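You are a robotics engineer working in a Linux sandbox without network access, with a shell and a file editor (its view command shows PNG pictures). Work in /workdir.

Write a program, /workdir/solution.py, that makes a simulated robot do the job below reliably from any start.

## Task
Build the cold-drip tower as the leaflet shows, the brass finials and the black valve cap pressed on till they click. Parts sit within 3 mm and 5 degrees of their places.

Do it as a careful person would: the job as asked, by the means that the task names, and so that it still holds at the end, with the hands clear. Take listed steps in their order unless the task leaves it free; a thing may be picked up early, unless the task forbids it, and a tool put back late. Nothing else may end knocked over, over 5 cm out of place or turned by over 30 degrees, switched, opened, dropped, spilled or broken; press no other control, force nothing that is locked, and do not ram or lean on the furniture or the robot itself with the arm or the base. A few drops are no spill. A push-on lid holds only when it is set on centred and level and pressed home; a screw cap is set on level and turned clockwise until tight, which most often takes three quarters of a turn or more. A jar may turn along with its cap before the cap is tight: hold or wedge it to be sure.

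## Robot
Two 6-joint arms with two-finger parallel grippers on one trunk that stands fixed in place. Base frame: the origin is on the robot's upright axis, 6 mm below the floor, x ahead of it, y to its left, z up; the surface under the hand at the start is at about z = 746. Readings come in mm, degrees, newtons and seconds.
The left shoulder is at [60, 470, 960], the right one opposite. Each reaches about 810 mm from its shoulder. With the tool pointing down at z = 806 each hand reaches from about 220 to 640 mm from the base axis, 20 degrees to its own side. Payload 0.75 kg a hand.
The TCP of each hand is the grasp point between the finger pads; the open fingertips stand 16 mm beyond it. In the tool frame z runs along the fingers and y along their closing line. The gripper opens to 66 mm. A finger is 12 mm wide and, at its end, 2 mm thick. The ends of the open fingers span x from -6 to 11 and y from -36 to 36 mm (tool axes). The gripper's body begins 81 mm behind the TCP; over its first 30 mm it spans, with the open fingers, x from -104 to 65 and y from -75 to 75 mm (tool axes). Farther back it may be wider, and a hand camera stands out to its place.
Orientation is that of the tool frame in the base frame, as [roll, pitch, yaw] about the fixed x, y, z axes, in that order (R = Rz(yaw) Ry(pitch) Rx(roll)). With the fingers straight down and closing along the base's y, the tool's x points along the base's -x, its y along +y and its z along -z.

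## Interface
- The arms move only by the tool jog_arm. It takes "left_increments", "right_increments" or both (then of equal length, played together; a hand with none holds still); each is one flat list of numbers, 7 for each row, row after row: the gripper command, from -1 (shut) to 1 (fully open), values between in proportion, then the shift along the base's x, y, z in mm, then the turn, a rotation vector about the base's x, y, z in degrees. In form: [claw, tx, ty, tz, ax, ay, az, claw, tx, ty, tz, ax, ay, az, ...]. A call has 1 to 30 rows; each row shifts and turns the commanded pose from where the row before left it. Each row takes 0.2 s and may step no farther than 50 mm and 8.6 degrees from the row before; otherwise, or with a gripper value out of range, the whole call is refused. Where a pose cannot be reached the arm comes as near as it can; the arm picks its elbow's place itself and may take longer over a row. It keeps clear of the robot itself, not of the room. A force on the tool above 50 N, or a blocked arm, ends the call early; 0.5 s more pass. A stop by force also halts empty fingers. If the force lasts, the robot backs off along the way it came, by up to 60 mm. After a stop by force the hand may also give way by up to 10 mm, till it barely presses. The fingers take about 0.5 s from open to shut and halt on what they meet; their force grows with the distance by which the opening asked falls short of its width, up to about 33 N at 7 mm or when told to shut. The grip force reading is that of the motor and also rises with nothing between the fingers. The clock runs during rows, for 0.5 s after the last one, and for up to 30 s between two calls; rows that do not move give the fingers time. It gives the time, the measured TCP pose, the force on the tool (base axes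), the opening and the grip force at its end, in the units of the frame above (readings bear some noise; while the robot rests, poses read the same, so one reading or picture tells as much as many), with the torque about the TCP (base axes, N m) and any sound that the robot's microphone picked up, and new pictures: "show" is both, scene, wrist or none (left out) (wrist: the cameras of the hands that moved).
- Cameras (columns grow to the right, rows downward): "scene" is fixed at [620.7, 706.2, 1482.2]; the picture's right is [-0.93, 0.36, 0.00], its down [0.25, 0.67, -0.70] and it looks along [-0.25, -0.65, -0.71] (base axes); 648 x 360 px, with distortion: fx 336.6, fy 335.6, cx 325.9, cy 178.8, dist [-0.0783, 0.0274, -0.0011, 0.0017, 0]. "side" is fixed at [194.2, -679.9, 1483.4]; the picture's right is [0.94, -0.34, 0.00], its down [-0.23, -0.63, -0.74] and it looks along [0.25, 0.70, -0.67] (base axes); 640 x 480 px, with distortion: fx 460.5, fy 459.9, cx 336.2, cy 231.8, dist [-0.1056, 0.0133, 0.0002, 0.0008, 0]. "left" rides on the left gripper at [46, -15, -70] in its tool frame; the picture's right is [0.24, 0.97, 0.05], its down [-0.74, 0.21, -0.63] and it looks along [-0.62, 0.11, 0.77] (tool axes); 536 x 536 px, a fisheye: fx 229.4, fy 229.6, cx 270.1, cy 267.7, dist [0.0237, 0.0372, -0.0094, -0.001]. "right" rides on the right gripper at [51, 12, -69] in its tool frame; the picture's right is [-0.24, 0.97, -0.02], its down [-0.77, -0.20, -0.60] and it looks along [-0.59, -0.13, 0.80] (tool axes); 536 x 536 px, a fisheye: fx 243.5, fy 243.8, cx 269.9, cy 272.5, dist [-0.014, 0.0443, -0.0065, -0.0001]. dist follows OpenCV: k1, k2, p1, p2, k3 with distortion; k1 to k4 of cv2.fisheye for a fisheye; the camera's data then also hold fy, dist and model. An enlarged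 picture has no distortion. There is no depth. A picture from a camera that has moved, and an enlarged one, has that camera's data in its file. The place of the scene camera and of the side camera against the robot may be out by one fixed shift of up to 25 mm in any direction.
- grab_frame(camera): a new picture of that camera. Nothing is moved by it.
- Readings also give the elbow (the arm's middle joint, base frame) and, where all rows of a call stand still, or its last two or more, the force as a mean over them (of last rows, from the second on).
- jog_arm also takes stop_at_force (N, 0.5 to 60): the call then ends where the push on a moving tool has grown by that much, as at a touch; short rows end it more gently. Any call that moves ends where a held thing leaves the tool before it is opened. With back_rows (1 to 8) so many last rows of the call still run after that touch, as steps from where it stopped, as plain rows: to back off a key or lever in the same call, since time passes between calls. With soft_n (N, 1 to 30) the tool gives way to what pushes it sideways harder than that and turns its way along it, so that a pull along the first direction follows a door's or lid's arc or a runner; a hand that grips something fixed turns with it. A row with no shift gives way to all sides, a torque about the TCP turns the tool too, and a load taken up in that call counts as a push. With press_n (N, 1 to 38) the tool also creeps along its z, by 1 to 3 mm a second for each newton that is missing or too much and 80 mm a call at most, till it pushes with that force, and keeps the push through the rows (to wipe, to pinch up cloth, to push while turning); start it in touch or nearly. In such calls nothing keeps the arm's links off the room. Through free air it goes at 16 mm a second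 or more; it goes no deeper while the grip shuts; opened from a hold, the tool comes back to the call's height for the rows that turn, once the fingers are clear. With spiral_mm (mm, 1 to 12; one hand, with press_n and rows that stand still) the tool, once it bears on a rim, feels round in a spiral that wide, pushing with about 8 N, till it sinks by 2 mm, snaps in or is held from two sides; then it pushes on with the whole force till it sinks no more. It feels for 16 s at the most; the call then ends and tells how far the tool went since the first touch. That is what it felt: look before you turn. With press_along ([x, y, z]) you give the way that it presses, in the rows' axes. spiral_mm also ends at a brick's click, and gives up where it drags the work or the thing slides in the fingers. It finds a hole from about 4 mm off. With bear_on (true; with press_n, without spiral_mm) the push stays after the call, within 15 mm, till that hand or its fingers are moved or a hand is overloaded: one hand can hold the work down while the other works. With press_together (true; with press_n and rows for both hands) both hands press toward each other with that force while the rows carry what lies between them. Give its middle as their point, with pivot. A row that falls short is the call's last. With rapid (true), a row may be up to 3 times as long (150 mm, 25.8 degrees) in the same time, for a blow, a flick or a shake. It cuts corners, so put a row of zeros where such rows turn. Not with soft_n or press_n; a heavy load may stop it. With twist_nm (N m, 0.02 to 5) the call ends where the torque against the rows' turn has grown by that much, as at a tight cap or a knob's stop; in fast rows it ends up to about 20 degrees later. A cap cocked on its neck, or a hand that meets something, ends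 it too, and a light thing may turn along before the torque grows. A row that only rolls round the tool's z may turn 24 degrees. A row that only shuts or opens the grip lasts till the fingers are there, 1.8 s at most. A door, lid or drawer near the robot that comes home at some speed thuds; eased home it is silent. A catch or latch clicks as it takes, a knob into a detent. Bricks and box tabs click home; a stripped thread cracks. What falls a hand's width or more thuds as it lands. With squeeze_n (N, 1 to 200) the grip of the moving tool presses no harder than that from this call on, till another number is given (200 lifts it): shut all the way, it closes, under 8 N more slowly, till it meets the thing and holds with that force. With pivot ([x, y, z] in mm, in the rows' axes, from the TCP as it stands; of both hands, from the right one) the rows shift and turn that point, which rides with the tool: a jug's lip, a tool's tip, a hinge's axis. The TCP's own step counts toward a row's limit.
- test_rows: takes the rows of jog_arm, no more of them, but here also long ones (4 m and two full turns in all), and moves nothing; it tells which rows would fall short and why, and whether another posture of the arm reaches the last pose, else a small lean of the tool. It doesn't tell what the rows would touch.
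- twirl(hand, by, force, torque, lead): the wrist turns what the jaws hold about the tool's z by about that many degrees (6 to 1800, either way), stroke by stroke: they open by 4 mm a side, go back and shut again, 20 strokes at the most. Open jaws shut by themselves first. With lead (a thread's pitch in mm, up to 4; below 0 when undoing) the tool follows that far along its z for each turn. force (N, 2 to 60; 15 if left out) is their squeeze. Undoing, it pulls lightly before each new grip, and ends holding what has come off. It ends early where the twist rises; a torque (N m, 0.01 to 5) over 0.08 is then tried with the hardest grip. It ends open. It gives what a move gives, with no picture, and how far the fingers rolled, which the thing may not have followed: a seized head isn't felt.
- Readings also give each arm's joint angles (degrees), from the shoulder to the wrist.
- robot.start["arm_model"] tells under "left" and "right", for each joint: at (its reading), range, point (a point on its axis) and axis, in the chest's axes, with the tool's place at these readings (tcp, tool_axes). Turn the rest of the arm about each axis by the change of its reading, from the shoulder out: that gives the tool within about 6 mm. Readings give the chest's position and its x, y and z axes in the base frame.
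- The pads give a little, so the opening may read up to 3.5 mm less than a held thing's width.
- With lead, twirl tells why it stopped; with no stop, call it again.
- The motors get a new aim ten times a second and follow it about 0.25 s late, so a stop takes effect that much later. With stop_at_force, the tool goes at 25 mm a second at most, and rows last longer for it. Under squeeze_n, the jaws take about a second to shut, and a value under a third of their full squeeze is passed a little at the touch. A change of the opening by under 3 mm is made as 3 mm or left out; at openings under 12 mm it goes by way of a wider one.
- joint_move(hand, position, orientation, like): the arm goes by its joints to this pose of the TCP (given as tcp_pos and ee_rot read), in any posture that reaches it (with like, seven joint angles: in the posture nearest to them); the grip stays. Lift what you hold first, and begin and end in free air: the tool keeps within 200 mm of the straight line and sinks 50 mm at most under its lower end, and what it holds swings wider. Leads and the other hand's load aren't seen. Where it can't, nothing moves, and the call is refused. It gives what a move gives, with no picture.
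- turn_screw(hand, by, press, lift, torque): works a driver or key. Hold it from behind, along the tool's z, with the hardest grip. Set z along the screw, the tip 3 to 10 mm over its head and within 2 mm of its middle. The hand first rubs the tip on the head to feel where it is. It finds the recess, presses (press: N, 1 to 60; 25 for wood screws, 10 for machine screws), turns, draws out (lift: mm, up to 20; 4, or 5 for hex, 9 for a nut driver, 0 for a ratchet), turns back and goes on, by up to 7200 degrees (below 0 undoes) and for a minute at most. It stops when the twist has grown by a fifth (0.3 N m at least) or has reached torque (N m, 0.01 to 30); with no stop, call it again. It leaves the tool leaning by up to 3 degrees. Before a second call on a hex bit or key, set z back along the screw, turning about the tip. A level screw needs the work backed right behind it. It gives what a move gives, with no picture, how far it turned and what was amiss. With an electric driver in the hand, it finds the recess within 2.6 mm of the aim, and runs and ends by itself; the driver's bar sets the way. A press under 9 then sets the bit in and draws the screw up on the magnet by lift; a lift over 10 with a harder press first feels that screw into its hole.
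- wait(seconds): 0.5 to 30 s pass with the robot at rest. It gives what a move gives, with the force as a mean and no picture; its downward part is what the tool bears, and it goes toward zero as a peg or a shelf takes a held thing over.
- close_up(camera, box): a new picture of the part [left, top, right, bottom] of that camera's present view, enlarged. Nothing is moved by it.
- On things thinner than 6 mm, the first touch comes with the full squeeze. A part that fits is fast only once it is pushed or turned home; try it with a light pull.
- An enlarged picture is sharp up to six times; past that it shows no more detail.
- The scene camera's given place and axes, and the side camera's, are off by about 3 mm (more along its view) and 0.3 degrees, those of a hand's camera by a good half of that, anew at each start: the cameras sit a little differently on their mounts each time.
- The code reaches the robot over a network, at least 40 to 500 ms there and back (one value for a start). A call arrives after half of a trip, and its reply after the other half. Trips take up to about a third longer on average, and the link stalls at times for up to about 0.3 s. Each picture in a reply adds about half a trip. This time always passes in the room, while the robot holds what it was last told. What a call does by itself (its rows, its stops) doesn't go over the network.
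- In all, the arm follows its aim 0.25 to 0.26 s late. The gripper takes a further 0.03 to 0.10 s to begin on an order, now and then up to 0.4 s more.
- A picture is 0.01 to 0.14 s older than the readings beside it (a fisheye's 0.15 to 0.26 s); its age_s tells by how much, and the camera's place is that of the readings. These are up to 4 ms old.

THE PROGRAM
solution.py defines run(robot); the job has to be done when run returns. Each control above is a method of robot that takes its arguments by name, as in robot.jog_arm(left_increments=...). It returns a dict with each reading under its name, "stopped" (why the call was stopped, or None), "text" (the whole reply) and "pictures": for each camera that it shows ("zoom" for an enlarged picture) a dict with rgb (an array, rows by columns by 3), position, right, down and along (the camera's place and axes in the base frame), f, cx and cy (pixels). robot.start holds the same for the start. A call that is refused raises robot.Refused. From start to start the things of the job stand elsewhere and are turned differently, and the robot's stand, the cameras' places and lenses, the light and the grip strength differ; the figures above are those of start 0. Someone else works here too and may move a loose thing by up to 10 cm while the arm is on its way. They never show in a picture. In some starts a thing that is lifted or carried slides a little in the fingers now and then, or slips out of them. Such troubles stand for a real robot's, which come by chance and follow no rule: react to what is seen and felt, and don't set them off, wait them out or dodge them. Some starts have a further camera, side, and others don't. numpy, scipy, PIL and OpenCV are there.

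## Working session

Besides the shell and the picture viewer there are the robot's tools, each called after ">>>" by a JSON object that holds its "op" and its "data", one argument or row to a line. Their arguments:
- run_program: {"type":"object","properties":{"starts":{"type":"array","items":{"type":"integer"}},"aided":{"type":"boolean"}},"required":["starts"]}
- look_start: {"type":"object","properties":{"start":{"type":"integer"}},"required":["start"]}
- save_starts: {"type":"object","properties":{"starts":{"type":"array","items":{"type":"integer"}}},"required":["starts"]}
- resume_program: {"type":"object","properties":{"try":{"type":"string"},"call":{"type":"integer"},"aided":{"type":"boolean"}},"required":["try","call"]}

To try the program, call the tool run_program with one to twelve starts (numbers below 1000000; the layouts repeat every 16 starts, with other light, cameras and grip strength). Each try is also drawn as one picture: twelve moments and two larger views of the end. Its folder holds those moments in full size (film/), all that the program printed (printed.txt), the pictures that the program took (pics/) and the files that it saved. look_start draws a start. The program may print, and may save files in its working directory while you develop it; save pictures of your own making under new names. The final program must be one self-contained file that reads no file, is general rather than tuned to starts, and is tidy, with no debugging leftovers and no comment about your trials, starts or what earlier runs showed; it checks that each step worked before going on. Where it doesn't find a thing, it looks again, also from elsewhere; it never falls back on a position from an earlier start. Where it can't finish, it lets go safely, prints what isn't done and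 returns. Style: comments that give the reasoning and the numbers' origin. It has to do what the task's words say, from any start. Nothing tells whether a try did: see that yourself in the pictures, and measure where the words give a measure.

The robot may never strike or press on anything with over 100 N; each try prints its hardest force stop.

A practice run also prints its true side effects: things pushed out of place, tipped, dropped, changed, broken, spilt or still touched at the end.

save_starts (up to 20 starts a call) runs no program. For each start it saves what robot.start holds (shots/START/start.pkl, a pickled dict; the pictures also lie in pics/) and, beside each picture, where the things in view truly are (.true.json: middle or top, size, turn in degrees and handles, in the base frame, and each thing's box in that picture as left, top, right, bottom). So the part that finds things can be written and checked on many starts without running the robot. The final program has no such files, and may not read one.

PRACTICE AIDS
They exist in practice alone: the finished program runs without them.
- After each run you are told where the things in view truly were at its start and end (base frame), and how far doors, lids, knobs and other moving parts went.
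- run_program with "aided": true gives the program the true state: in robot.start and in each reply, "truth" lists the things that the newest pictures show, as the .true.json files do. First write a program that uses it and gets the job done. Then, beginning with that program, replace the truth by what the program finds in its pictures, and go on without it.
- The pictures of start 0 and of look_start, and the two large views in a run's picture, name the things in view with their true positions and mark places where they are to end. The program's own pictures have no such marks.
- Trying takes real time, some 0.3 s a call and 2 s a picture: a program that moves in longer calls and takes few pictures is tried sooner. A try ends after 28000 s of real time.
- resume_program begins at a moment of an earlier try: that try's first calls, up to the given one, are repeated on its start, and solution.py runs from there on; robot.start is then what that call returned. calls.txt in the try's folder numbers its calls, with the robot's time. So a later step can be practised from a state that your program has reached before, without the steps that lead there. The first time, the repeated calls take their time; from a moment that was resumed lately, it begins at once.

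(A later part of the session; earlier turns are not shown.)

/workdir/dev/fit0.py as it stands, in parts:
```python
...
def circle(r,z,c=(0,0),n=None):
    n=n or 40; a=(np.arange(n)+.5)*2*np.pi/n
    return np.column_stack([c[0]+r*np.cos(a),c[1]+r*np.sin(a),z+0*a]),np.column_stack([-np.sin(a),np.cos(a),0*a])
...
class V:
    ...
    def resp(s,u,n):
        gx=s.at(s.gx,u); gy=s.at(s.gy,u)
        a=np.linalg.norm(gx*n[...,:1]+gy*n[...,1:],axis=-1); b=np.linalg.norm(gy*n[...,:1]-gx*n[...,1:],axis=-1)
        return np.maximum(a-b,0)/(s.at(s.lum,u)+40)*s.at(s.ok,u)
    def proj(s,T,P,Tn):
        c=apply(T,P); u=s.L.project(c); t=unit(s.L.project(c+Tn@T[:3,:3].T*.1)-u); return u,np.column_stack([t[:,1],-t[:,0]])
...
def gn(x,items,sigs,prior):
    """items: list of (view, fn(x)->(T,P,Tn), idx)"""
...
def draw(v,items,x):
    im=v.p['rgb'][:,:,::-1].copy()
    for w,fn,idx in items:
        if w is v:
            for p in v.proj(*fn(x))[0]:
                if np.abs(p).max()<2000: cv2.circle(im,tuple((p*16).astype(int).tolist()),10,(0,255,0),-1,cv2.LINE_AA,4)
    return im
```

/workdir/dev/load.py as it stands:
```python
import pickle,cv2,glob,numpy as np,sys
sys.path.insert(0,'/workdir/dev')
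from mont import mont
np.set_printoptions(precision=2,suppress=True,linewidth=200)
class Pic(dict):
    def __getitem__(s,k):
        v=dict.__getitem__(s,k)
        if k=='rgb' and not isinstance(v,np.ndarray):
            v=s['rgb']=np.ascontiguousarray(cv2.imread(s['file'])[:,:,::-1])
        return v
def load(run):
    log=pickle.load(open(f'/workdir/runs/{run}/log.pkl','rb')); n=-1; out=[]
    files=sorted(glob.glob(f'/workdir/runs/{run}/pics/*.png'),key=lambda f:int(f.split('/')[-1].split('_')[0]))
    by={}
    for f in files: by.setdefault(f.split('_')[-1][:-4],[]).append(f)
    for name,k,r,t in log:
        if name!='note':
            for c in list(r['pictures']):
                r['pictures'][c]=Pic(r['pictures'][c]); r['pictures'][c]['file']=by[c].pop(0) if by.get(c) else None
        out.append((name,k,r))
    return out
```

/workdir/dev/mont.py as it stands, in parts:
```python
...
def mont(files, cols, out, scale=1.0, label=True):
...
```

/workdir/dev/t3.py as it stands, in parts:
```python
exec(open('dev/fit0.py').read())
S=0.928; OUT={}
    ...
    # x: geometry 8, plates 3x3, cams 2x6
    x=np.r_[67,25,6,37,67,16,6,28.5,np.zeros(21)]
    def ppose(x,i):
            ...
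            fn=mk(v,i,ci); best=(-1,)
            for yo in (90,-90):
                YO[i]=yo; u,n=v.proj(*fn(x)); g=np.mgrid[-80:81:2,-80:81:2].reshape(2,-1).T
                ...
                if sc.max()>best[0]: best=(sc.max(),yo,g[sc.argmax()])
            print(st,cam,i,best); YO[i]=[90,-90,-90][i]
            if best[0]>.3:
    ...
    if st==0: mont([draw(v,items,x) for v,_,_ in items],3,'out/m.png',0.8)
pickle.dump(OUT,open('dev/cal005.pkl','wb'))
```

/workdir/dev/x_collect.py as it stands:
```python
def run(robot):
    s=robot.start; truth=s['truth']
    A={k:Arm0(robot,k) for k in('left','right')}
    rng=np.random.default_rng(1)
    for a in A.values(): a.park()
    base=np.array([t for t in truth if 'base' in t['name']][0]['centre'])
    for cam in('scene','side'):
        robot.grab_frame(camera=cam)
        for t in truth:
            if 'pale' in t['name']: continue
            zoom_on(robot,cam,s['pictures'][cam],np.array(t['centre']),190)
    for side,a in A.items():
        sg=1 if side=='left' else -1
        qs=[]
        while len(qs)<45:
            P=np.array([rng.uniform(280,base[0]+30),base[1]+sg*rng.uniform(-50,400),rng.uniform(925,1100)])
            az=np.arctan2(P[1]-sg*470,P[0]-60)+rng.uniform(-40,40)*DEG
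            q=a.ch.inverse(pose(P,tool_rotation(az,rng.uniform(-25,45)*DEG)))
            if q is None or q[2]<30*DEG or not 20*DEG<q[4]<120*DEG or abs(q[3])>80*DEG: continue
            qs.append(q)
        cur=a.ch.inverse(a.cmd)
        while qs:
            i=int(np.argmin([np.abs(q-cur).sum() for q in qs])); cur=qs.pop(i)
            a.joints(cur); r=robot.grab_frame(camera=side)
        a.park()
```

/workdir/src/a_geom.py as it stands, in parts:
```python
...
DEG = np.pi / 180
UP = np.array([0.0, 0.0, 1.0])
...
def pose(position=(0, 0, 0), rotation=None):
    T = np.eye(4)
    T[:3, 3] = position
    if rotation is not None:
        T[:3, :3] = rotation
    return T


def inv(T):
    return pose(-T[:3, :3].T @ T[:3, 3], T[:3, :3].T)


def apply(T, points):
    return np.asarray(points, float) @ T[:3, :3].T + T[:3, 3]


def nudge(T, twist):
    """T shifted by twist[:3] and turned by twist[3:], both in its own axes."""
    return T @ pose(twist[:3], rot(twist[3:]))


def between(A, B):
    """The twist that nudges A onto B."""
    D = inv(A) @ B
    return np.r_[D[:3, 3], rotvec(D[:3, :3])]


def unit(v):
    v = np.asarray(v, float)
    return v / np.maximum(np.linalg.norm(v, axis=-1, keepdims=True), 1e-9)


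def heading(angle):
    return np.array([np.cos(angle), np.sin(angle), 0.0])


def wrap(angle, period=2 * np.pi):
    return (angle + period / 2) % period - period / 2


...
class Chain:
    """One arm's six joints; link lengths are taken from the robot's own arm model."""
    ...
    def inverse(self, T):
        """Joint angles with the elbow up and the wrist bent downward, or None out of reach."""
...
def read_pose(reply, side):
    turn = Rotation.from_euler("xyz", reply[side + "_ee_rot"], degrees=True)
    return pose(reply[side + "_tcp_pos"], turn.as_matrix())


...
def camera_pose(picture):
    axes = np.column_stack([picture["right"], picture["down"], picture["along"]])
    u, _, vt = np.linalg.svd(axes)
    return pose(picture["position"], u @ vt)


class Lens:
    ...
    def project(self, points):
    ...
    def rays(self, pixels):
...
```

```bash
cd /workdir; sed -i 's/print(st,cam,i,best); YO\[i\]=\[90,-90,-90\]\[i\]/YO[i]=90/; s/for yo in (90,-90)/for yo in (90,)/; s/x=np.r_\[67,25,6,37,67,16,6,28.5/x=np.r_[66,26,5.3,37.3,66,17,6,28.5/; s/67\/4/66\/4/' dev/t3.py
cat >> dev/t3.py <<'E'
def rect(v,C,c,s,h,w):
    d=unit((C[:3,3]-c)*[1,1,0]); e=np.cross(UP,d); k=4
    X,Z=np.meshgrid(np.arange(-w,w,1/k),np.arange(140,-35,-1/k))
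    u=v.L.project(apply(inv(C),c+s*(X[...,None]*e+Z[...,None]*UP))).astype(np.float32)
    im=cv2.remap(v.p['rgb'][:,:,::-1],u[...,0],u[...,1],cv2.INTER_CUBIC)
    for z in range(-30,140,10):
        for xx in range(-40,41,10): cv2.circle(im,(int((xx+w)*k),int((140-z)*k)),1,(255,0,0) if xx and z%50 else (0,255,0),-1)
        cv2.putText(im,str(z),(0,int((140-z)*k)+4),0,.35,(255,0,0))
    return im
rows=[]
for st,cam,names in ((0,'side',['drip carafe','grounds cylinder','water tank','shower dish','tank lid']),(48,'side',['dark post','pale post','drip sieve','valve stem','drip tower base'])):
    log=load(f'005_start{st}'); truth=log[0][2]['truth']; x=OUT[st][0]; ci=cam=='side'
    Z=[V(r['pictures']['zoom']) for n,k,r in log if n=='close_up' and k['camera']==cam]
    for nm in names:
        t=[t for t in truth if t['name']==nm][0]; c=np.r_[t['centre'][:2],t['foot_top_z'][0]]
        v=min(Z,key=lambda v:np.linalg.norm(v.L.project(apply(inv(v.C),t['centre']))-v.L.size/2))
        rows.append(rect(v,nudge(v.C,x[17+6*ci:23+6*ci]),c,S,0,48))
mont(rows,5,'out/m.png')
E
python3 dev/t3.py
```

```text
0 [66.05 25.86  5.27 37.24 66.01 16.99  5.38 28.36] [ 11.97  -9.92  13.24  -0.    -0.     0.   -11.    11.63  -9.03   0.    -0.     0.  ] [[0.61 0.63 0.69 0.41 0.66]
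 [0.24 0.19 0.14 0.21 0.18]]
16 [65.99 25.97  5.14 37.21 66.01 17.03  5.26 28.29] [ 15.35  -1.29   3.34  -0.    -0.     0.   -12.41   8.15  -9.34  -0.    -0.     0.  ] [[0.55 0.59 0.61 0.6  0.64]
 [0.27 0.2  0.2  0.25 0.23]]
32 [66.01 25.85  5.3  37.33 66.05 17.03  5.35 28.36] [ 14.34  -1.1    4.4    0.     0.     0.     9.11  10.12 -15.75   0.     0.    -0.  ] [[0.64 0.64 0.7  0.64 0.63]
 [0.26 0.16 0.15 0.21 0.18]]
48 [66.03 25.88  5.23 37.23 66.01 17.02  5.35 28.34] [ -5.47 -14.79  18.04  -0.     0.01  -0.    17.29  -6.78  11.65   0.    -0.    -0.  ] [[0.53 0.59 0.63 0.63 0.64 0.44]
 [0.29 0.19 0.2  0.21 0.21 0.18]]
```

View /workdir/out/m.png

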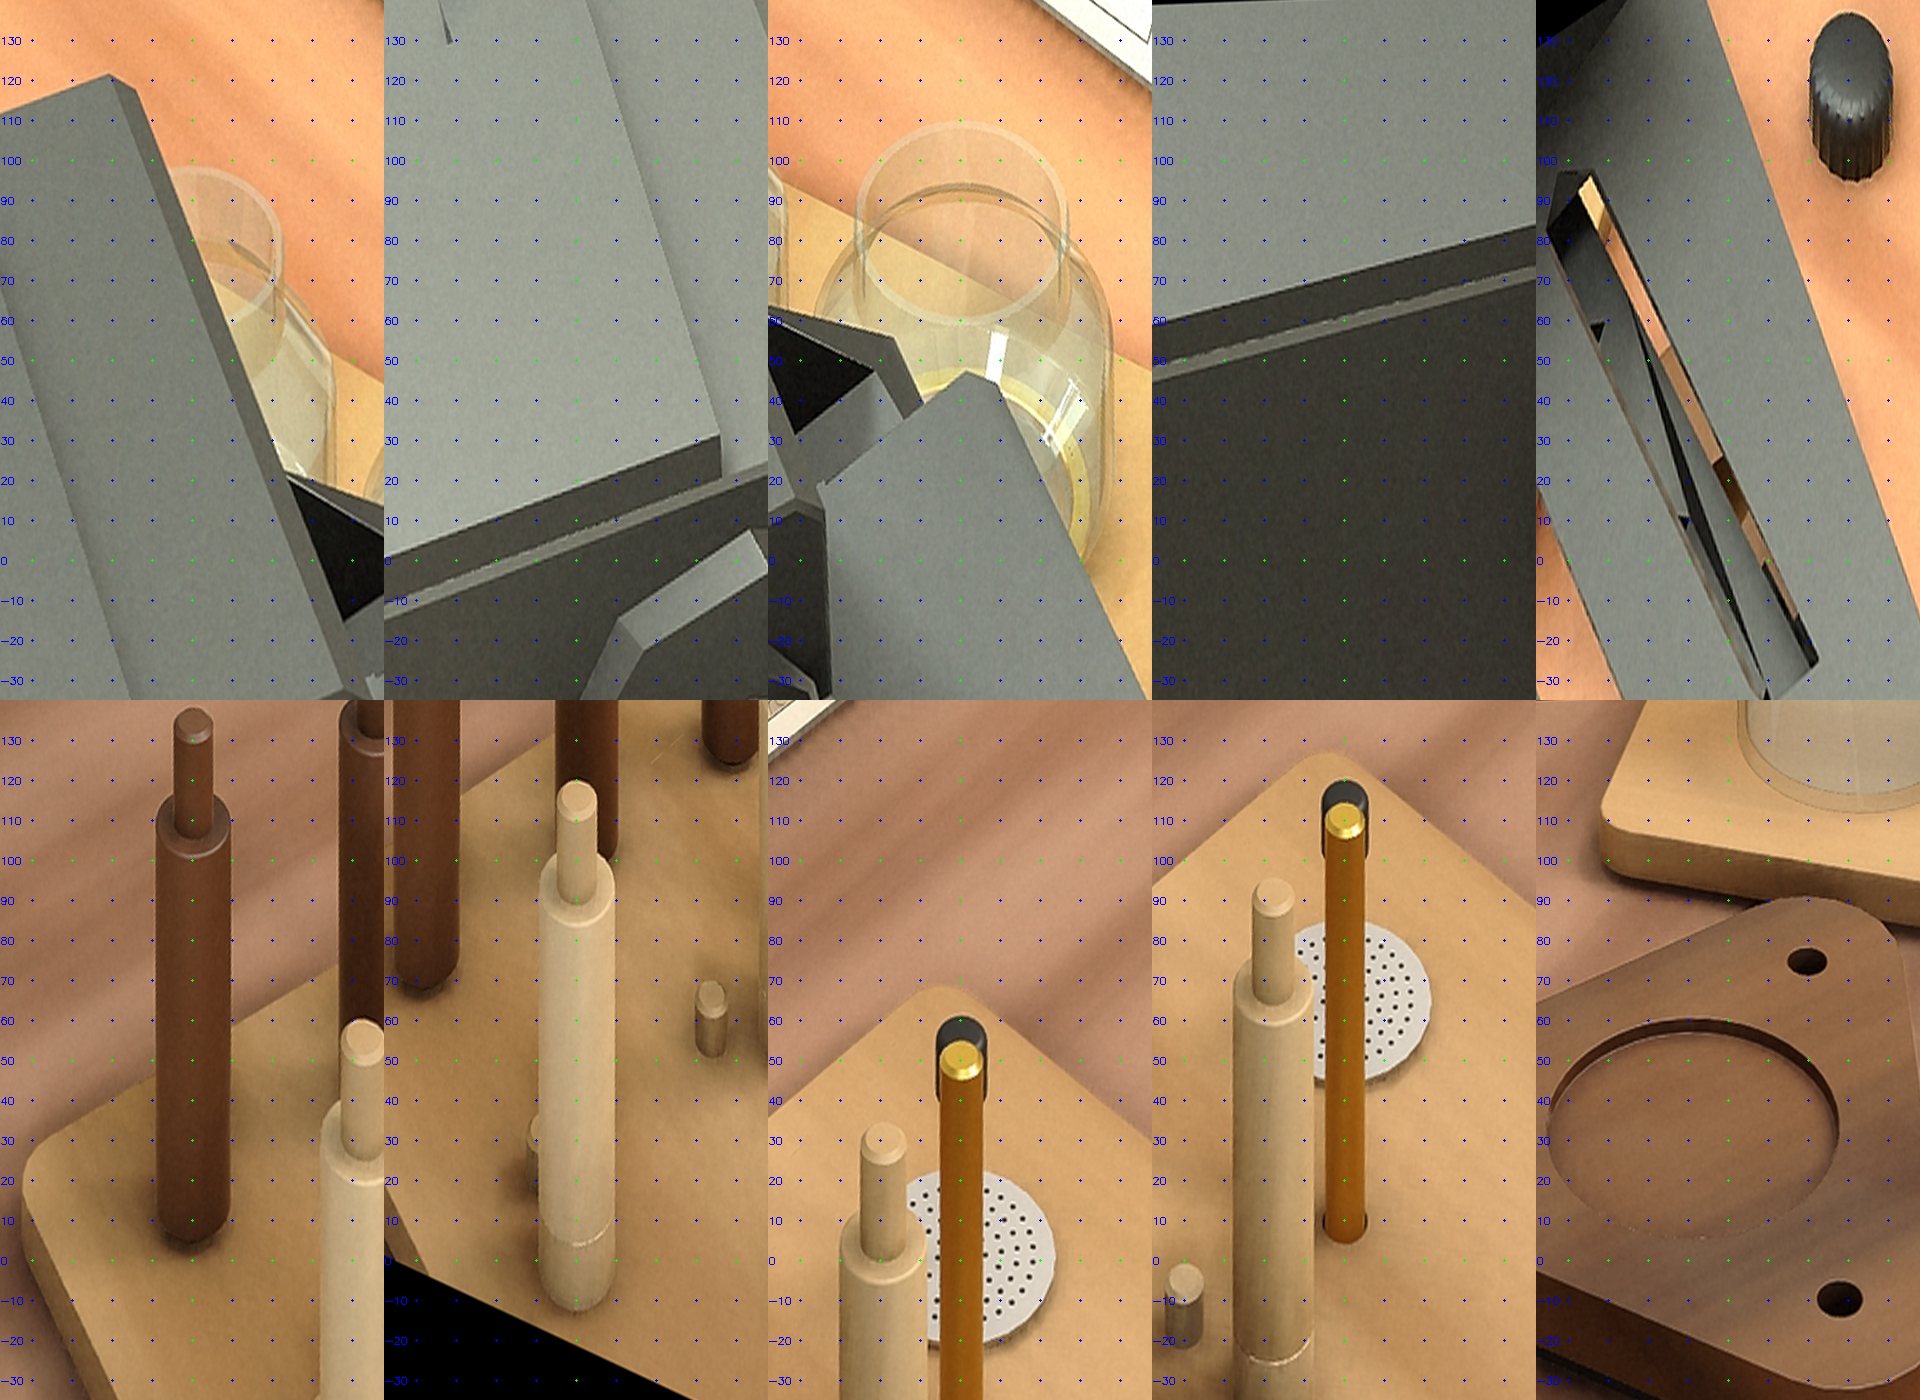

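```bash
cd /workdir
cat > dev/t4.py <<'E'
exec(open('dev/fit0.py').read())
import json
S=0.928; OUT=pickle.load(open('dev/cal005.pkl','rb'))
def rect(v,C,c,s,top,w,k):
    d=unit((C[:3,3]-c)*[1,1,0]); e=np.cross(UP,d)
    X,Z=np.meshgrid(np.arange(-w,w,1/k),np.arange(top,top-900/k,-1/k))
    u=v.L.project(apply(inv(C),c+s*(X[...,None]*e+Z[...,None]*UP))).astype(np.float32)
    im=cv2.remap(v.p['rgb'][:,:,::-1],u[...,0],u[...,1],cv2.INTER_CUBIC)
    for z in range(-40,top,10):
        for xx in range(-40,41,10): cv2.circle(im,(int((xx+w)*k),int((top-z)*k)),1,(255,0,0) if xx and z%50 else (0,255,0),-1)
        cv2.putText(im,str(z),(0,int((top-z)*k)+4),0,.35,(255,0,0))
    print('tan el',(C[2,3]-c[2])/np.linalg.norm((C[:3,3]-c)[:2]))
    return im
def P(n):
    p=json.load(open(f'runs/002_start0/pics/{n:03d}_zoom.json')); p['rgb']=cv2.imread(f'runs/002_start0/pics/{n:03d}_zoom.png')[:,:,::-1]; return V(p)
x=OUT[0][0]; rows=[]
def at(v,C,px,z):
    d=C[:3,:3]@v.L.rays(px)[0]; return C[:3,3]+d*(z-C[2,3])/d[2]
for n,c,top,w,k in ((7,(556,-80,760.8),112,40,6),(7,(483.5,-114,760.8),112,40,6),(7,(592,-157,760.8),112,40,6),(8,(401,-145,760.8),90,40,6),(9,(500,-391,746),70,30,8),(9,None,50,20,12),(10,(495,282,760.8),75,30,8),(10,None,50,20,12)):
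    v=P(n); C=nudge(v.C,x[23:29])
    if c is None: c=at(v,C,[431,703],746) if n==9 else at(v,C,[168,419],760.8)
    if n==9 and k==12: c=at(v,C,[431,167],746)
    rows.append(rect(v,C,np.array(c),S,top,w,k))
mont(rows,4,'out/m.png')
E
python3 dev/t4.py
```

```text
tan el 1.0041962231574473
tan el 1.1052847426439896
tan el 1.0679462785447351
tan el 1.2237664948854199
tan el 1.675301393720256
tan el 1.4406175690340632
tan el 0.7045346061532014
tan el 0.7723202779180914
```

View /workdir/out/m.png

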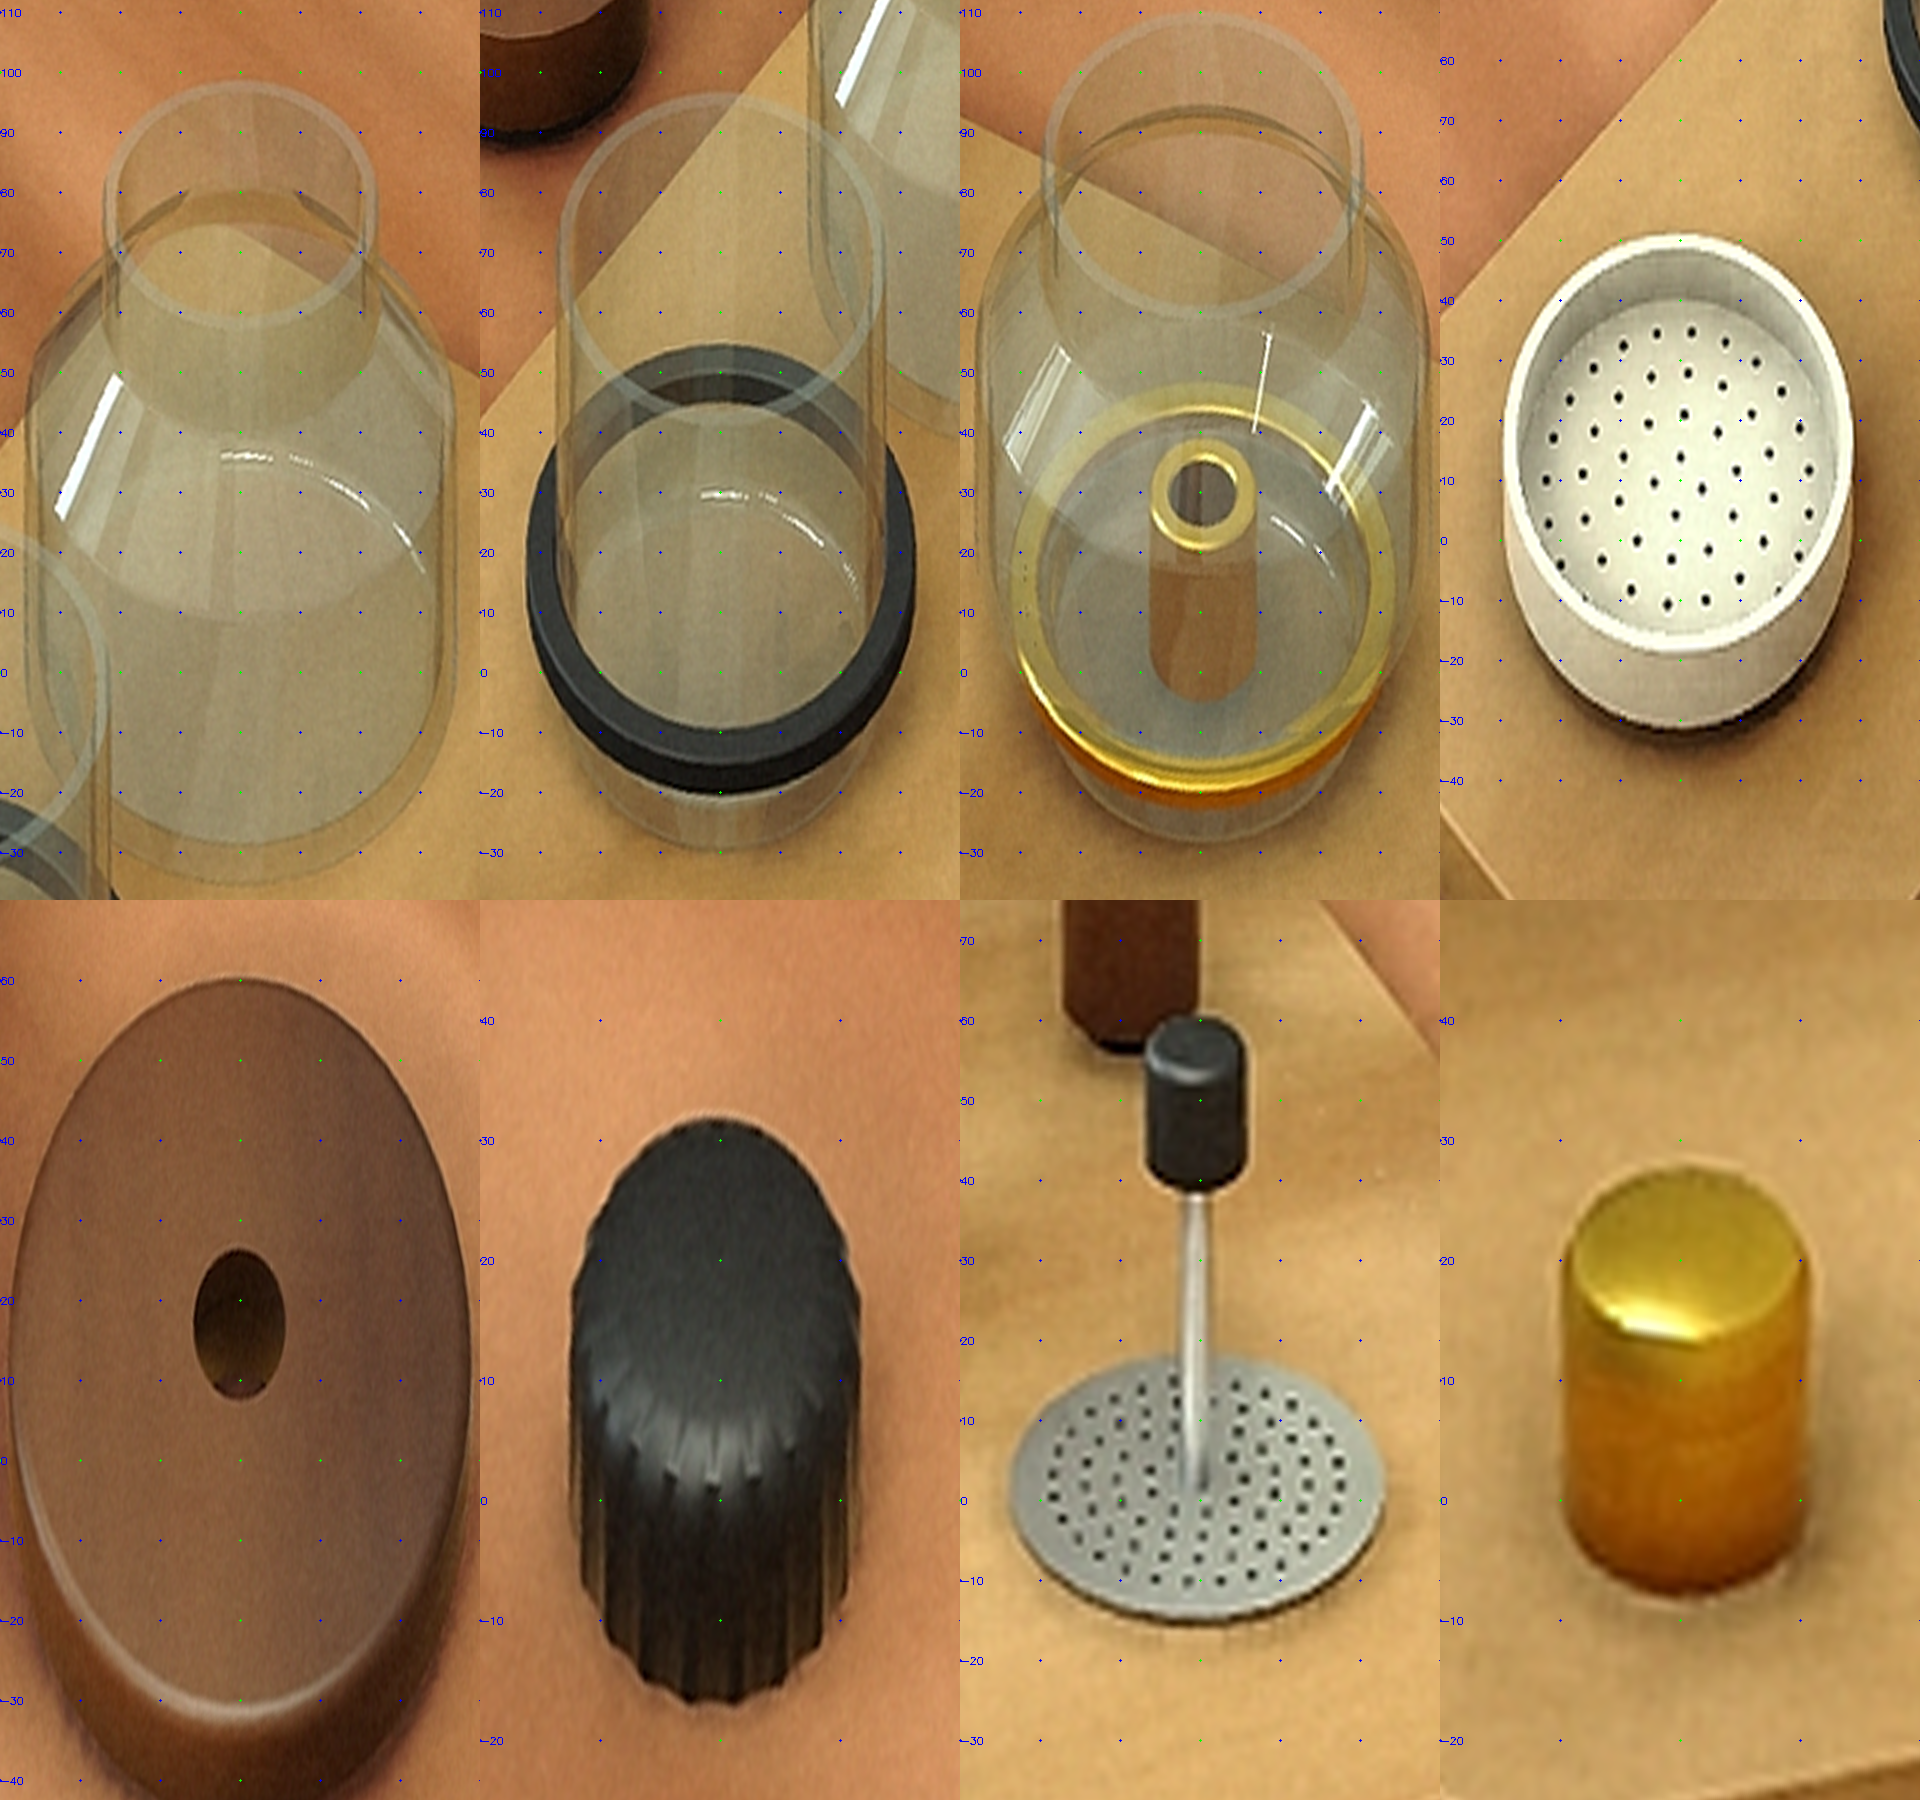

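```bash
cd /workdir; cat > src/b_shapes.py <<'E'
# ---------------------------------------------------------------- the parts' shapes
# All figures are millimetres of a kit of middling size, measured in enlarged pictures. A kit is
# larger or smaller as a whole; that one scale is estimated along with everything else.
# A part's origin is the middle of its underside, z up.

POST_CIRCLE = 66.0      # the three posts stand this far from the tower's axis
TRAY = 16.0             # thickness of the trays that the parts come on
CORNERS = np.array([heading(k * 120 * DEG) for k in range(3)]) * POST_CIRCLE


def ring_points(radius, z, spacing, centre=(0, 0, 0)):
    count = int(np.clip(2 * np.pi * radius / spacing, 10, 72))
    a = (np.arange(count) + 0.5) * 2 * np.pi / count
    out = np.column_stack([np.cos(a), np.sin(a), 0 * a])
    return centre + out * radius + UP * z, np.cross(UP, out), out


class Turned:
    """A solid of revolution.

    profiles: lines of (radius, z, crisp) with the material on their left; a corner that is not
    crisp shows only where it is the outline. tubes: (inner, outer, bottom, top) of what is opaque.
    hull: (radius, bottom, top) of what a hand can hit.
    """

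    def __init__(self, profiles, tubes, hull=None, glass=()):
        self.profiles = [(np.array(p, float), False) for p in profiles]
        self.profiles += [(np.array(p, float), True) for p in glass]
        self.tubes = tubes
        self.hull = hull or [tube[1:] for tube in tubes]
        self.radius = max(h[0] for h in self.hull)
        self.height = max(h[2] for h in self.hull)

    def edges(self, eye, spacing):
        """Points and tangents of the lines that an eye at this place would see."""
        points, tangents = [], []
        for profile, clear in self.profiles:
            step = np.diff(profile[:, :2], axis=0)
            normals = unit(np.column_stack([step[:, 1], -step[:, 0]]))
            for (r, z, crisp), before, after in zip(profile[1:-1], normals, normals[1:]):
                p, t, out = ring_points(r, z, spacing)
                sight = np.column_stack([((eye - p) * out).sum(1), eye[2] - p[:, 2]])
                a, b = sight @ before > 0, sight @ after > 0
                keep = (a | b | clear) if crisp else (a != b)
                points.append(p[keep])
                tangents.append(t[keep])
            for (r, z, _), (dr, dz), (nr, nz) in zip(profile, step, normals):
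                cosine = (r - nz * (eye[2] - z) / max(nr, 1e-6)) / max(np.hypot(*eye[:2]), 1e-6)
                count = int(np.hypot(dr, dz) / spacing + 0.3)
                if nr < 0.1 or abs(cosine) >= 1 or not count:
                    continue
                for sign in (-1, 1):
                    out = heading(np.arctan2(eye[1], eye[0]) + sign * np.arccos(cosine))
                    along = out * dr + UP * dz
                    points.append(out * r + UP * z + np.outer((np.arange(count) + 0.5) / count, along))
                    tangents.append(np.tile(unit(along), (count, 1)))
        return np.vstack(points), np.vstack(tangents)

    def hides(self, points, eye, margin):
        """Which points' lines of sight pass through the solid, grown by the margin."""
        hidden = np.zeros(len(points), bool)
        for inner, outer, bottom, top in self.tubes:
            a, b, crosses = slab(points, eye, bottom - margin, top + margin)
            d = b - a
            t = np.clip(-(a * d).sum(1) / np.maximum((d * d).sum(1), 1e-9), 0, 1)
            near = np.linalg.norm(a + d * t[:, None], axis=1)
            far = np.maximum(np.linalg.norm(a, axis=1), np.linalg.norm(b, axis=1))
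            hidden |= crosses & (near < outer + margin) & (far > inner - margin)
        return hidden

    def distance(self, points):
        r, z = np.hypot(points[..., 0], points[..., 1]), points[..., 2]
        return np.min([outside(r - radius, np.maximum(bottom - z, z - top))
                       for radius, bottom, top in self.hull], axis=0)


class Plate:
    """A triangle with rounded corners, a hole at each corner and a round middle."""

    def __init__(self, corner, middle, height, through):
        self.corner, self.middle, self.height, self.through = corner, middle, height, through
        self.radius = POST_CIRCLE + corner

    def outline(self, spacing):
        points, outs = [], []
        for k in range(3):
            count = int(2.1 * self.corner / spacing) + 2
            for a in (k - 0.5 + (np.arange(count) + 0.5) / count) * 120 * DEG:
                points.append(CORNERS[k])
                outs.append(heading(a))
            count = int(90 / spacing) + 2
            for t in (np.arange(count) + 0.5) / count:
                points.append(CORNERS[k] * (1 - t) + CORNERS[(k + 1) % 3] * t)
                outs.append(heading((k + 0.5) * 120 * DEG))
        return np.array(points) + np.array(outs) * self.corner, np.array(outs)

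    def edges(self, eye, spacing):
        p, out = self.outline(spacing)
        rims = [(p, np.cross(UP, out), out)]
        for centre, radius, fine in [((0, 0, 0), self.middle, 1)] + [(c, 5.35, 2) for c in CORNERS]:
            p, t, out = ring_points(radius, 0, spacing / fine, centre)
            rims.append((p, t, -out))
        points, tangents = [], []
        for index, (p, t, out) in enumerate(rims):
            facing = ((eye - p) * out).sum(1) > 0
            top, bottom = facing | (eye[2] > self.height), facing | (eye[2] < 0)
            points.append(p[top] + UP * self.height)
            tangents.append(t[top])
            if self.through and (index < 2 or eye[2] < 0):      # the base's foot is lost in shadow
                points.append(p[bottom])
                tangents.append(t[bottom])
        return np.vstack(points), np.vstack(tangents)

    def beyond_outline(self, flat):
        r = np.hypot(flat[..., 0], flat[..., 1])
        a = wrap(np.arctan2(flat[..., 1], flat[..., 0]) - 60 * DEG, 120 * DEG)
        across = r * np.cos(a) - POST_CIRCLE / 2
        along = np.abs(r * np.sin(a)) - POST_CIRCLE * np.sin(60 * DEG)
        return np.where(along > 0, np.hypot(across, along), across) - self.corner

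    def hides(self, points, eye, margin):
        a, b, crosses = slab(points, eye, -margin, self.height + margin)
        p = a[:, None] + (b - a)[:, None] * np.linspace(0, 1, 9)[:, None]
        solid = self.beyond_outline(p) < margin
        if self.through:
            solid &= np.linalg.norm(p, axis=-1) > self.middle - margin
        return crosses & solid.any(1)

    def distance(self, points):
        flat = self.beyond_outline(points)
        if self.through:
            flat = np.maximum(flat, self.middle - np.hypot(points[..., 0], points[..., 1]))
        return outside(flat, np.maximum(-points[..., 2], points[..., 2] - self.height))


def outside(a, b):
    """Signed distance from a corner, given those from its two faces."""
    return np.hypot(np.maximum(a, 0), np.maximum(b, 0)) + np.minimum(np.maximum(a, b), 0)


def slab(points, eye, bottom, top):
    """Where, in plan, the lines from the points to the eye enter and leave a level layer."""
    d = eye - points
    dz = np.where(np.abs(d[:, 2]) < 1e-6, 1e-6, d[:, 2])
    t = np.sort(np.column_stack([bottom - points[:, 2], top - points[:, 2]]) / dz[:, None], axis=1)
    t = np.clip(t, 0, 1)
    return (points + d * t[:, :1])[:, :2], (points + d * t[:, 1:])[:, :2], t[:, 1] > t[:, 0]


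def post_top(shoulder, top):
    return [(9.5, shoulder - 0.8, 0), (8.7, shoulder, 0), (5, shoulder, 0), (5, top - 1.5, 0),
            (3.6, top, 0), (0, top, 0)]


def knob(radius, bottom, top, rounding):
    return [(0, bottom, 0), (radius - 0.6, bottom, 0), (radius, bottom + 0.6, 0), (radius, top - rounding, 0),
            (radius - 0.3 * rounding, top - 0.3 * rounding, 0), (radius - rounding, top, 0), (0, top, 0)]


def hoop(inner, outer, bottom, top):
    return [(inner, top, 1), (inner, bottom, 1), (outer, bottom, 1), (outer, top, 1), (inner, top, 1),
            (inner, bottom, 1)]


def mouth(radius, top):
    return [(radius, top, 1), (radius - 2.5, top, 1), (radius - 2.5, top - 9, 0)]


SHAPES = {
    "base": Plate(26, 37.25, 24, through=False),
    "shelf": Plate(17, 28.35, 10, through=True),
    "dark post": Turned([[(0, 0, 0), (3.6, 0, 0), (5, 1.5, 0), (5, 12, 0), (8.7, 12, 0), (9.5, 12.8, 0)]
                         + post_top(110, 135)], [(0, 9.5, 12.6, 109.4), (0, 5, 1.2, 133.8)]),
    "pale post": Turned([[(0, 0, 0), (8.7, 0, 0), (9.5, 0.8, 0)] + post_top(94, 117)],
                        [(0, 9.5, 0.6, 93.4), (0, 5, 90, 115.8)]),
    "stem": Turned([[(0, 0, 0), (3.6, 0, 0), (5, 1.5, 0), (5, 110.5, 0), (3.6, 112, 0), (0, 112, 0)]],
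                   [(0, 5, 1.2, 110.8)]),
    "finial": Turned([knob(10.5, 0, 21, 2.5)], [(0, 10.5, 0.5, 19)], [(10.5, 0, 21)]),
    "cap": Turned([knob(11.8, 0, 18, 3)], [(0, 11.8, 0.5, 15.5)], [(12, 0, 18)]),
    "sieve": Turned([[(0, 0, 0), (23.5, 0, 0), (23.5, 2, 1), (2, 2, 0), (2, 43, 0)], knob(6.5, 43, 57, 1.5)],
                    [(0, 23.5, 0, 2), (0, 2, 0, 44), (0, 6.5, 43.5, 56)]),
    "dish": Turned([[(0, 0, 0), (24, 0, 0), (24, 6, 0), (29, 6, 0), (29, 18, 1), (26.5, 18, 1), (26.5, 9, 0)]],
                   [(0, 24, 0, 7), (0, 29, 6, 8), (26.5, 29, 6, 18)]),
    "lid": Turned([[(0, 0, 0), (23.7, 0, 0), (23.7, 7, 0), (29, 7, 0), (29, 16, 0), (28, 17, 0), (5.8, 17, 1),
                    (5.8, 0, 0)]], [(5.8, 23.7, 0, 8), (5.8, 29, 7, 16.3)]),
    "carafe": Turned([], [], [(36, 0, 50), (30, 50, 58), (23, 50, 78)],
                     glass=[[(0, 0, 0), (36, 0, 0), (36, 45, 0), (23, 62, 0)] + mouth(23, 78)]),
    "cylinder": Turned([[(27.5, 19, 0), (27.5, 14, 0), (32.5, 14, 0), (32.5, 19, 0), (27.5, 19, 0), (27.5, 14, 0)]],
                       [(27.5, 32.5, 14, 19)], [(27.5, 0, 70), (32.5, 14, 19)],
                       glass=[[(0, 0, 0), (27.5, 0, 0)] + mouth(27.5, 70)]),
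    "tank": Turned([[(27.5, 14, 0), (27.5, 11, 0), (32, 11, 0), (32, 14, 0), (27.5, 14, 0), (27.5, 11, 0)],
                    [(0, 4, 0), (9, 4, 0), (9, 30, 1), (5.6, 30, 1), (5.6, 20, 0)]],
                   [(27.5, 32, 11, 14), (5.6, 9, 4, 30)], [(27, 0, 85), (38, 16, 62), (33, 11, 68)],
                   glass=[[(0, 0, 0), (27.5, 0, 0), (27.5, 11, 0)],
                          [(32, 14, 0), (38, 24, 0), (38, 56, 0), (27, 70, 0)] + mouth(27, 85)]),
}


E
cat > dev/t5.py <<'E'
exec(open('dev/fit0.py').read()); exec(open('src/b_shapes.py').read())
S=0.928; OUT=pickle.load(open('dev/cal005.pkl','rb'))
NM={'dark post':'dark post','shower dish':'dish','grounds cylinder':'cylinder','drip sieve':'sieve','tank lid':'lid','valve stem':'stem','pale post':'pale post'}
RES={}
for st in (0,16,32,48):
    log=load(f'005_start{st}'); truth=log[0][2]['truth']
    PP=[pose(np.mean([OUT[k][1][i][:3,3] for k in OUT],0),Rotation.from_matrix([OUT[k][1][i][:3,:3] for k in OUT]).mean().as_matrix()) for i in range(3)]
    parts=list(zip(['base','shelf','shelf'],PP))+[(NM[t['name']],pose([*t['centre'][:2],t['foot_top_z'][0]])) for t in truth if t['name'] in NM]
    last=None; e={'left':np.zeros(6),'right':np.zeros(6)}; ims=[]
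    for n,k,r in log:
        if n=='jog_arm': last=r
        if n!='grab_frame' or k['camera'] not in e: continue
        side=k['camera']; v=V(r['pictures'][side]); T=read_pose(last,side)
        M=inv(read_pose(log[0][2],side))@camera_pose(log[0][2]['pictures'][side]); T2=v.C@inv(M)
        def cam(x): return nudge(T2,x)@M
        def pts(x,sp):
            eye=cam(x)[:3,3]; P=[];Tn=[]
            for nm,X in parts:
                sh=SHAPES[nm]; el=apply(inv(X),eye)/S; p,t=sh.edges(el,sp*(1 if nm in('base','shelf') else 3)); keep=~sh.hides(p,el,-.4); p=apply(X,p*S)
                for n2,Y in parts:
                    if Y is not X: keep&=~SHAPES[n2].hides(apply(inv(Y),p)/S,apply(inv(Y),eye)/S,1)
                P.append(p[keep]);Tn.append(t[keep]@X[:3,:3].T)
            return np.vstack(P),np.vstack(Tn)
        x=e[side].copy(); P,Tn=pts(x,8)
        for stp in (1.2,.5):
            G=np.mgrid[-4:5,-4:5,-3:4].reshape(3,-1).T*stp*DEG
            U=[v.proj(inv(cam(x+np.r_[0,0,0,g])),P,Tn) for g in G]; u=np.array([a for a,b in U]); nn=np.array([b for a,b in U])
            rr=np.max([v.resp(u+o*nn*stp,nn) for o in(-1.5,0,1.5)],0); x[3:]+=G[(rr/(rr+.05)).mean(1).argmax()]
        P,Tn=pts(x,3); items=[(v,lambda x:(inv(cam(x)),P,Tn),list(range(6)))]
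        x,stt,H=gn(x,items,[4,4,3,3,2,2,1.5,1.5,1,1,1],np.r_[10,10,10,.05,.05,.05])
        sd=np.sqrt(np.diag(np.linalg.inv(H)))
        RES.setdefault((st,side),[]).append((T2,x,H,stt,T))
        if stt[0,1]<.5 and sd[:3].max()<.6: e[side]=np.median([a[1] for a in RES[st,side] if a[3][0,1]<.5],0)
        if st==16 and len(RES[st,side])%3==0:
            print(side,Chain(log[0][2],side).inverse(T2)/DEG,x[:3],x[3:]/DEG,stt,sd[:3].max().round(2),np.abs(between(T,T2)[:3]).max().round(2)); ims.append(draw(v,items,x))
    if ims: mont(ims[::4],4,'out/m.png',.9)
pickle.dump(RES,open('dev/hand005.pkl','wb'))
E
time python3 dev/t5.py
```

```text
left [-12.06   9.32  92.87  -1.73 100.5   -2.99] [-1.27  3.   -5.38] [-3.36 -0.13 -1.06] [[0.17 0.48]] 0.23 0.31
left [-26.66  19.4   78.39  -1.77  85.98 -22.07] [-1.16 -0.37 -4.38] [-3.05 -1.19 -0.37] [[0.24 0.49]] 0.18 0.25
left [ -2.14   1.72 109.62  -2.11  71.72 -33.97] [-0.5   0.85 -4.48] [-2.81 -1.78  0.48] [[0.14 0.47]] 0.17 0.13
left [ -6.38 -20.64 129.23  11.49  56.69 -39.47] [-1.56 -0.02 -6.85] [-1.9  -1.89  1.19] [[0.13 0.43]] 0.29 0.27
left [-37.29  -3.01  96.49   7.95  55.54 -15.76] [-1.78 -0.75 -3.53] [-1.87 -0.87  1.07] [[0.25 0.5 ]] 0.26 0.36
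left [-40.54 -12.9  101.84  -3.05  75.65   8.15] [ 0.13  1.06 -3.17] [-3.14 -0.03  0.36] [[0.23 0.46]] 0.39 0.52
left [-23.12  -8.33 106.5  -23.5   58.98  46.07] [ 2.41 -0.12 -0.22] [-1.71  1.63  0.95] [[0.17 0.48]] 0.3 0.37
left [-37.23  15.76  88.75 -21.13  47.54  37.74] [ 1.23 -2.25  0.13] [-1.57  1.1   1.36] [[0.18 0.46]] 0.3 0.47
left [-42.59  19.53  73.55   3.39  95.72  28.15] [-0.96  3.37 -5.38] [-2.75  1.21 -0.83] [[0.35 0.48]] 0.17 0.33
left [-50.64  37.42  46.68   1.56 102.55  23.29] [ 0.07  2.15 -3.05] [-2.87  0.57 -1.08] [[0.23 0.44]] 0.26 0.3
left [-27.6   40.05  53.54 -11.59 108.56 -29.52] [-0.71 -0.95 -2.05] [-3.04 -1.59 -1.67] [[0.18 0.46]] 0.2 0.15
left [-51.91  22.48  67.52   7.31  74.74 -25.35] [-1.   -0.84 -4.18] [-2.26 -1.56  0.27] [[0.26 0.47]] 0.23 0.19
left [-52.07   5.52 109.84  10.34  46.61 -28.54] [-2.02 -2.8  -3.86] [-1.68 -1.24  1.51] [[0.2  0.45]] 0.14 0.4
left [-56.89 -17.96 129.75  45.09  51.43 -79.08] [-3.18 -7.7  -7.14] [-0.04 -2.59  1.25] [[0.2  0.43]] 0.25 0.28
left [-16.41  -0.47 117.59 -46.99  36.93  70.9 ] [ 3.12 -4.95  0.52] [-0.34  1.56  1.8 ] [[0.2  0.49]] 0.17 0.47
right [ 41.66  17.09  79.74   3.16  81.84 -40.41] [ 6.56 -3.37 -1.24] [-3.68  1.21 -1.95] [[0.43 0.38]] 0.15 0.19
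right [ 54.69  24.43  65.91   1.01 101.89  -0.14] [ 5.17 -9.76 -3.26] [-2.22  3.47 -2.48] [[0.36 0.4 ]] 0.2 0.24
right [46.61 17.56 69.49  1.36 95.71 28.86] [ -0.3  -11.04  -1.03] [-0.03  3.76 -2.29] [[0.24 0.39]] 0.31 0.18
right [30.67  5.18 92.64  3.56 94.76 13.65] [ 1.74 -6.2   0.89] [-0.76  3.04 -2.39] [[0.16 0.37]] 0.58 0.26
right [ 44.04   7.35 101.02  -2.17  59.83  13.43] [ -0.61 -10.75   0.68] [-1.3   4.06 -1.23] [[0.25 0.42]] 0.16 0.09
right [23.45  5.58 90.86 -8.93 61.01 23.68] [ 0.61 -7.65  5.85] [ 0.2   3.46 -1.28] [[0.19 0.33]] 0.5 0.2
right [ 19.77   7.75  86.83   9.47  63.28 -20.05] [ 1.73 -4.43  3.82] [-2.57  2.62 -1.42] [[0.38 0.37]] 0.22 0.27
right [50.22 15.13 78.3   0.95 83.09 -0.54] [ 3.78 -8.56 -1.4 ] [-1.94  3.29 -1.83] [[0.32 0.39]] 0.23 0.18
right [ 53.    13.38  86.06 -15.76  55.99  33.91] [ -1.72 -13.66   5.27] [ 0.67  3.74 -0.92] [[0.35 0.38]] 0.18 0.23
right [ 43.25  -6.25 118.92 -32.79  50.12  67.94] [ -6.79 -12.87   8.37] [ 2.87  2.6  -0.88] [[0.2  0.32]] 0.27 0.06
right [ 30.08 -13.41 128.68   8.03  36.   -12.97] [-0.45 -7.88  4.24] [-2.74  3.27 -0.66] [[0.23 0.41]] 0.19 0.48
right [ 24.61  12.11 103.48  27.75  40.51 -49.19] [-1.39 -4.26  3.03] [-3.94  1.21 -0.95] [[0.22 0.39]] 0.12 0.35
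right [ 30.7   33.55  61.32  -0.16  89.81 -25.73] [ 4.5  -4.25  0.43] [-3.09  2.22 -2.14] [[0.29 0.4 ]] 0.12 0.15
right [ 32.2    3.55  84.14  -5.57 102.63 -35.75] [ 5.02 -3.54  0.74] [-3.6   1.67 -2.43] [[0.43 0.4 ]] 0.32 0.56
right [ 58.45  37.42  41.13   1.23 102.27   7.98] [  4.34 -11.66  -3.07] [-1.55  3.6  -2.33] [[0.33 0.4 ]] 0.19 0.13
real	3m10.722s
user	3m14.779s
sys	0m7.366s
```

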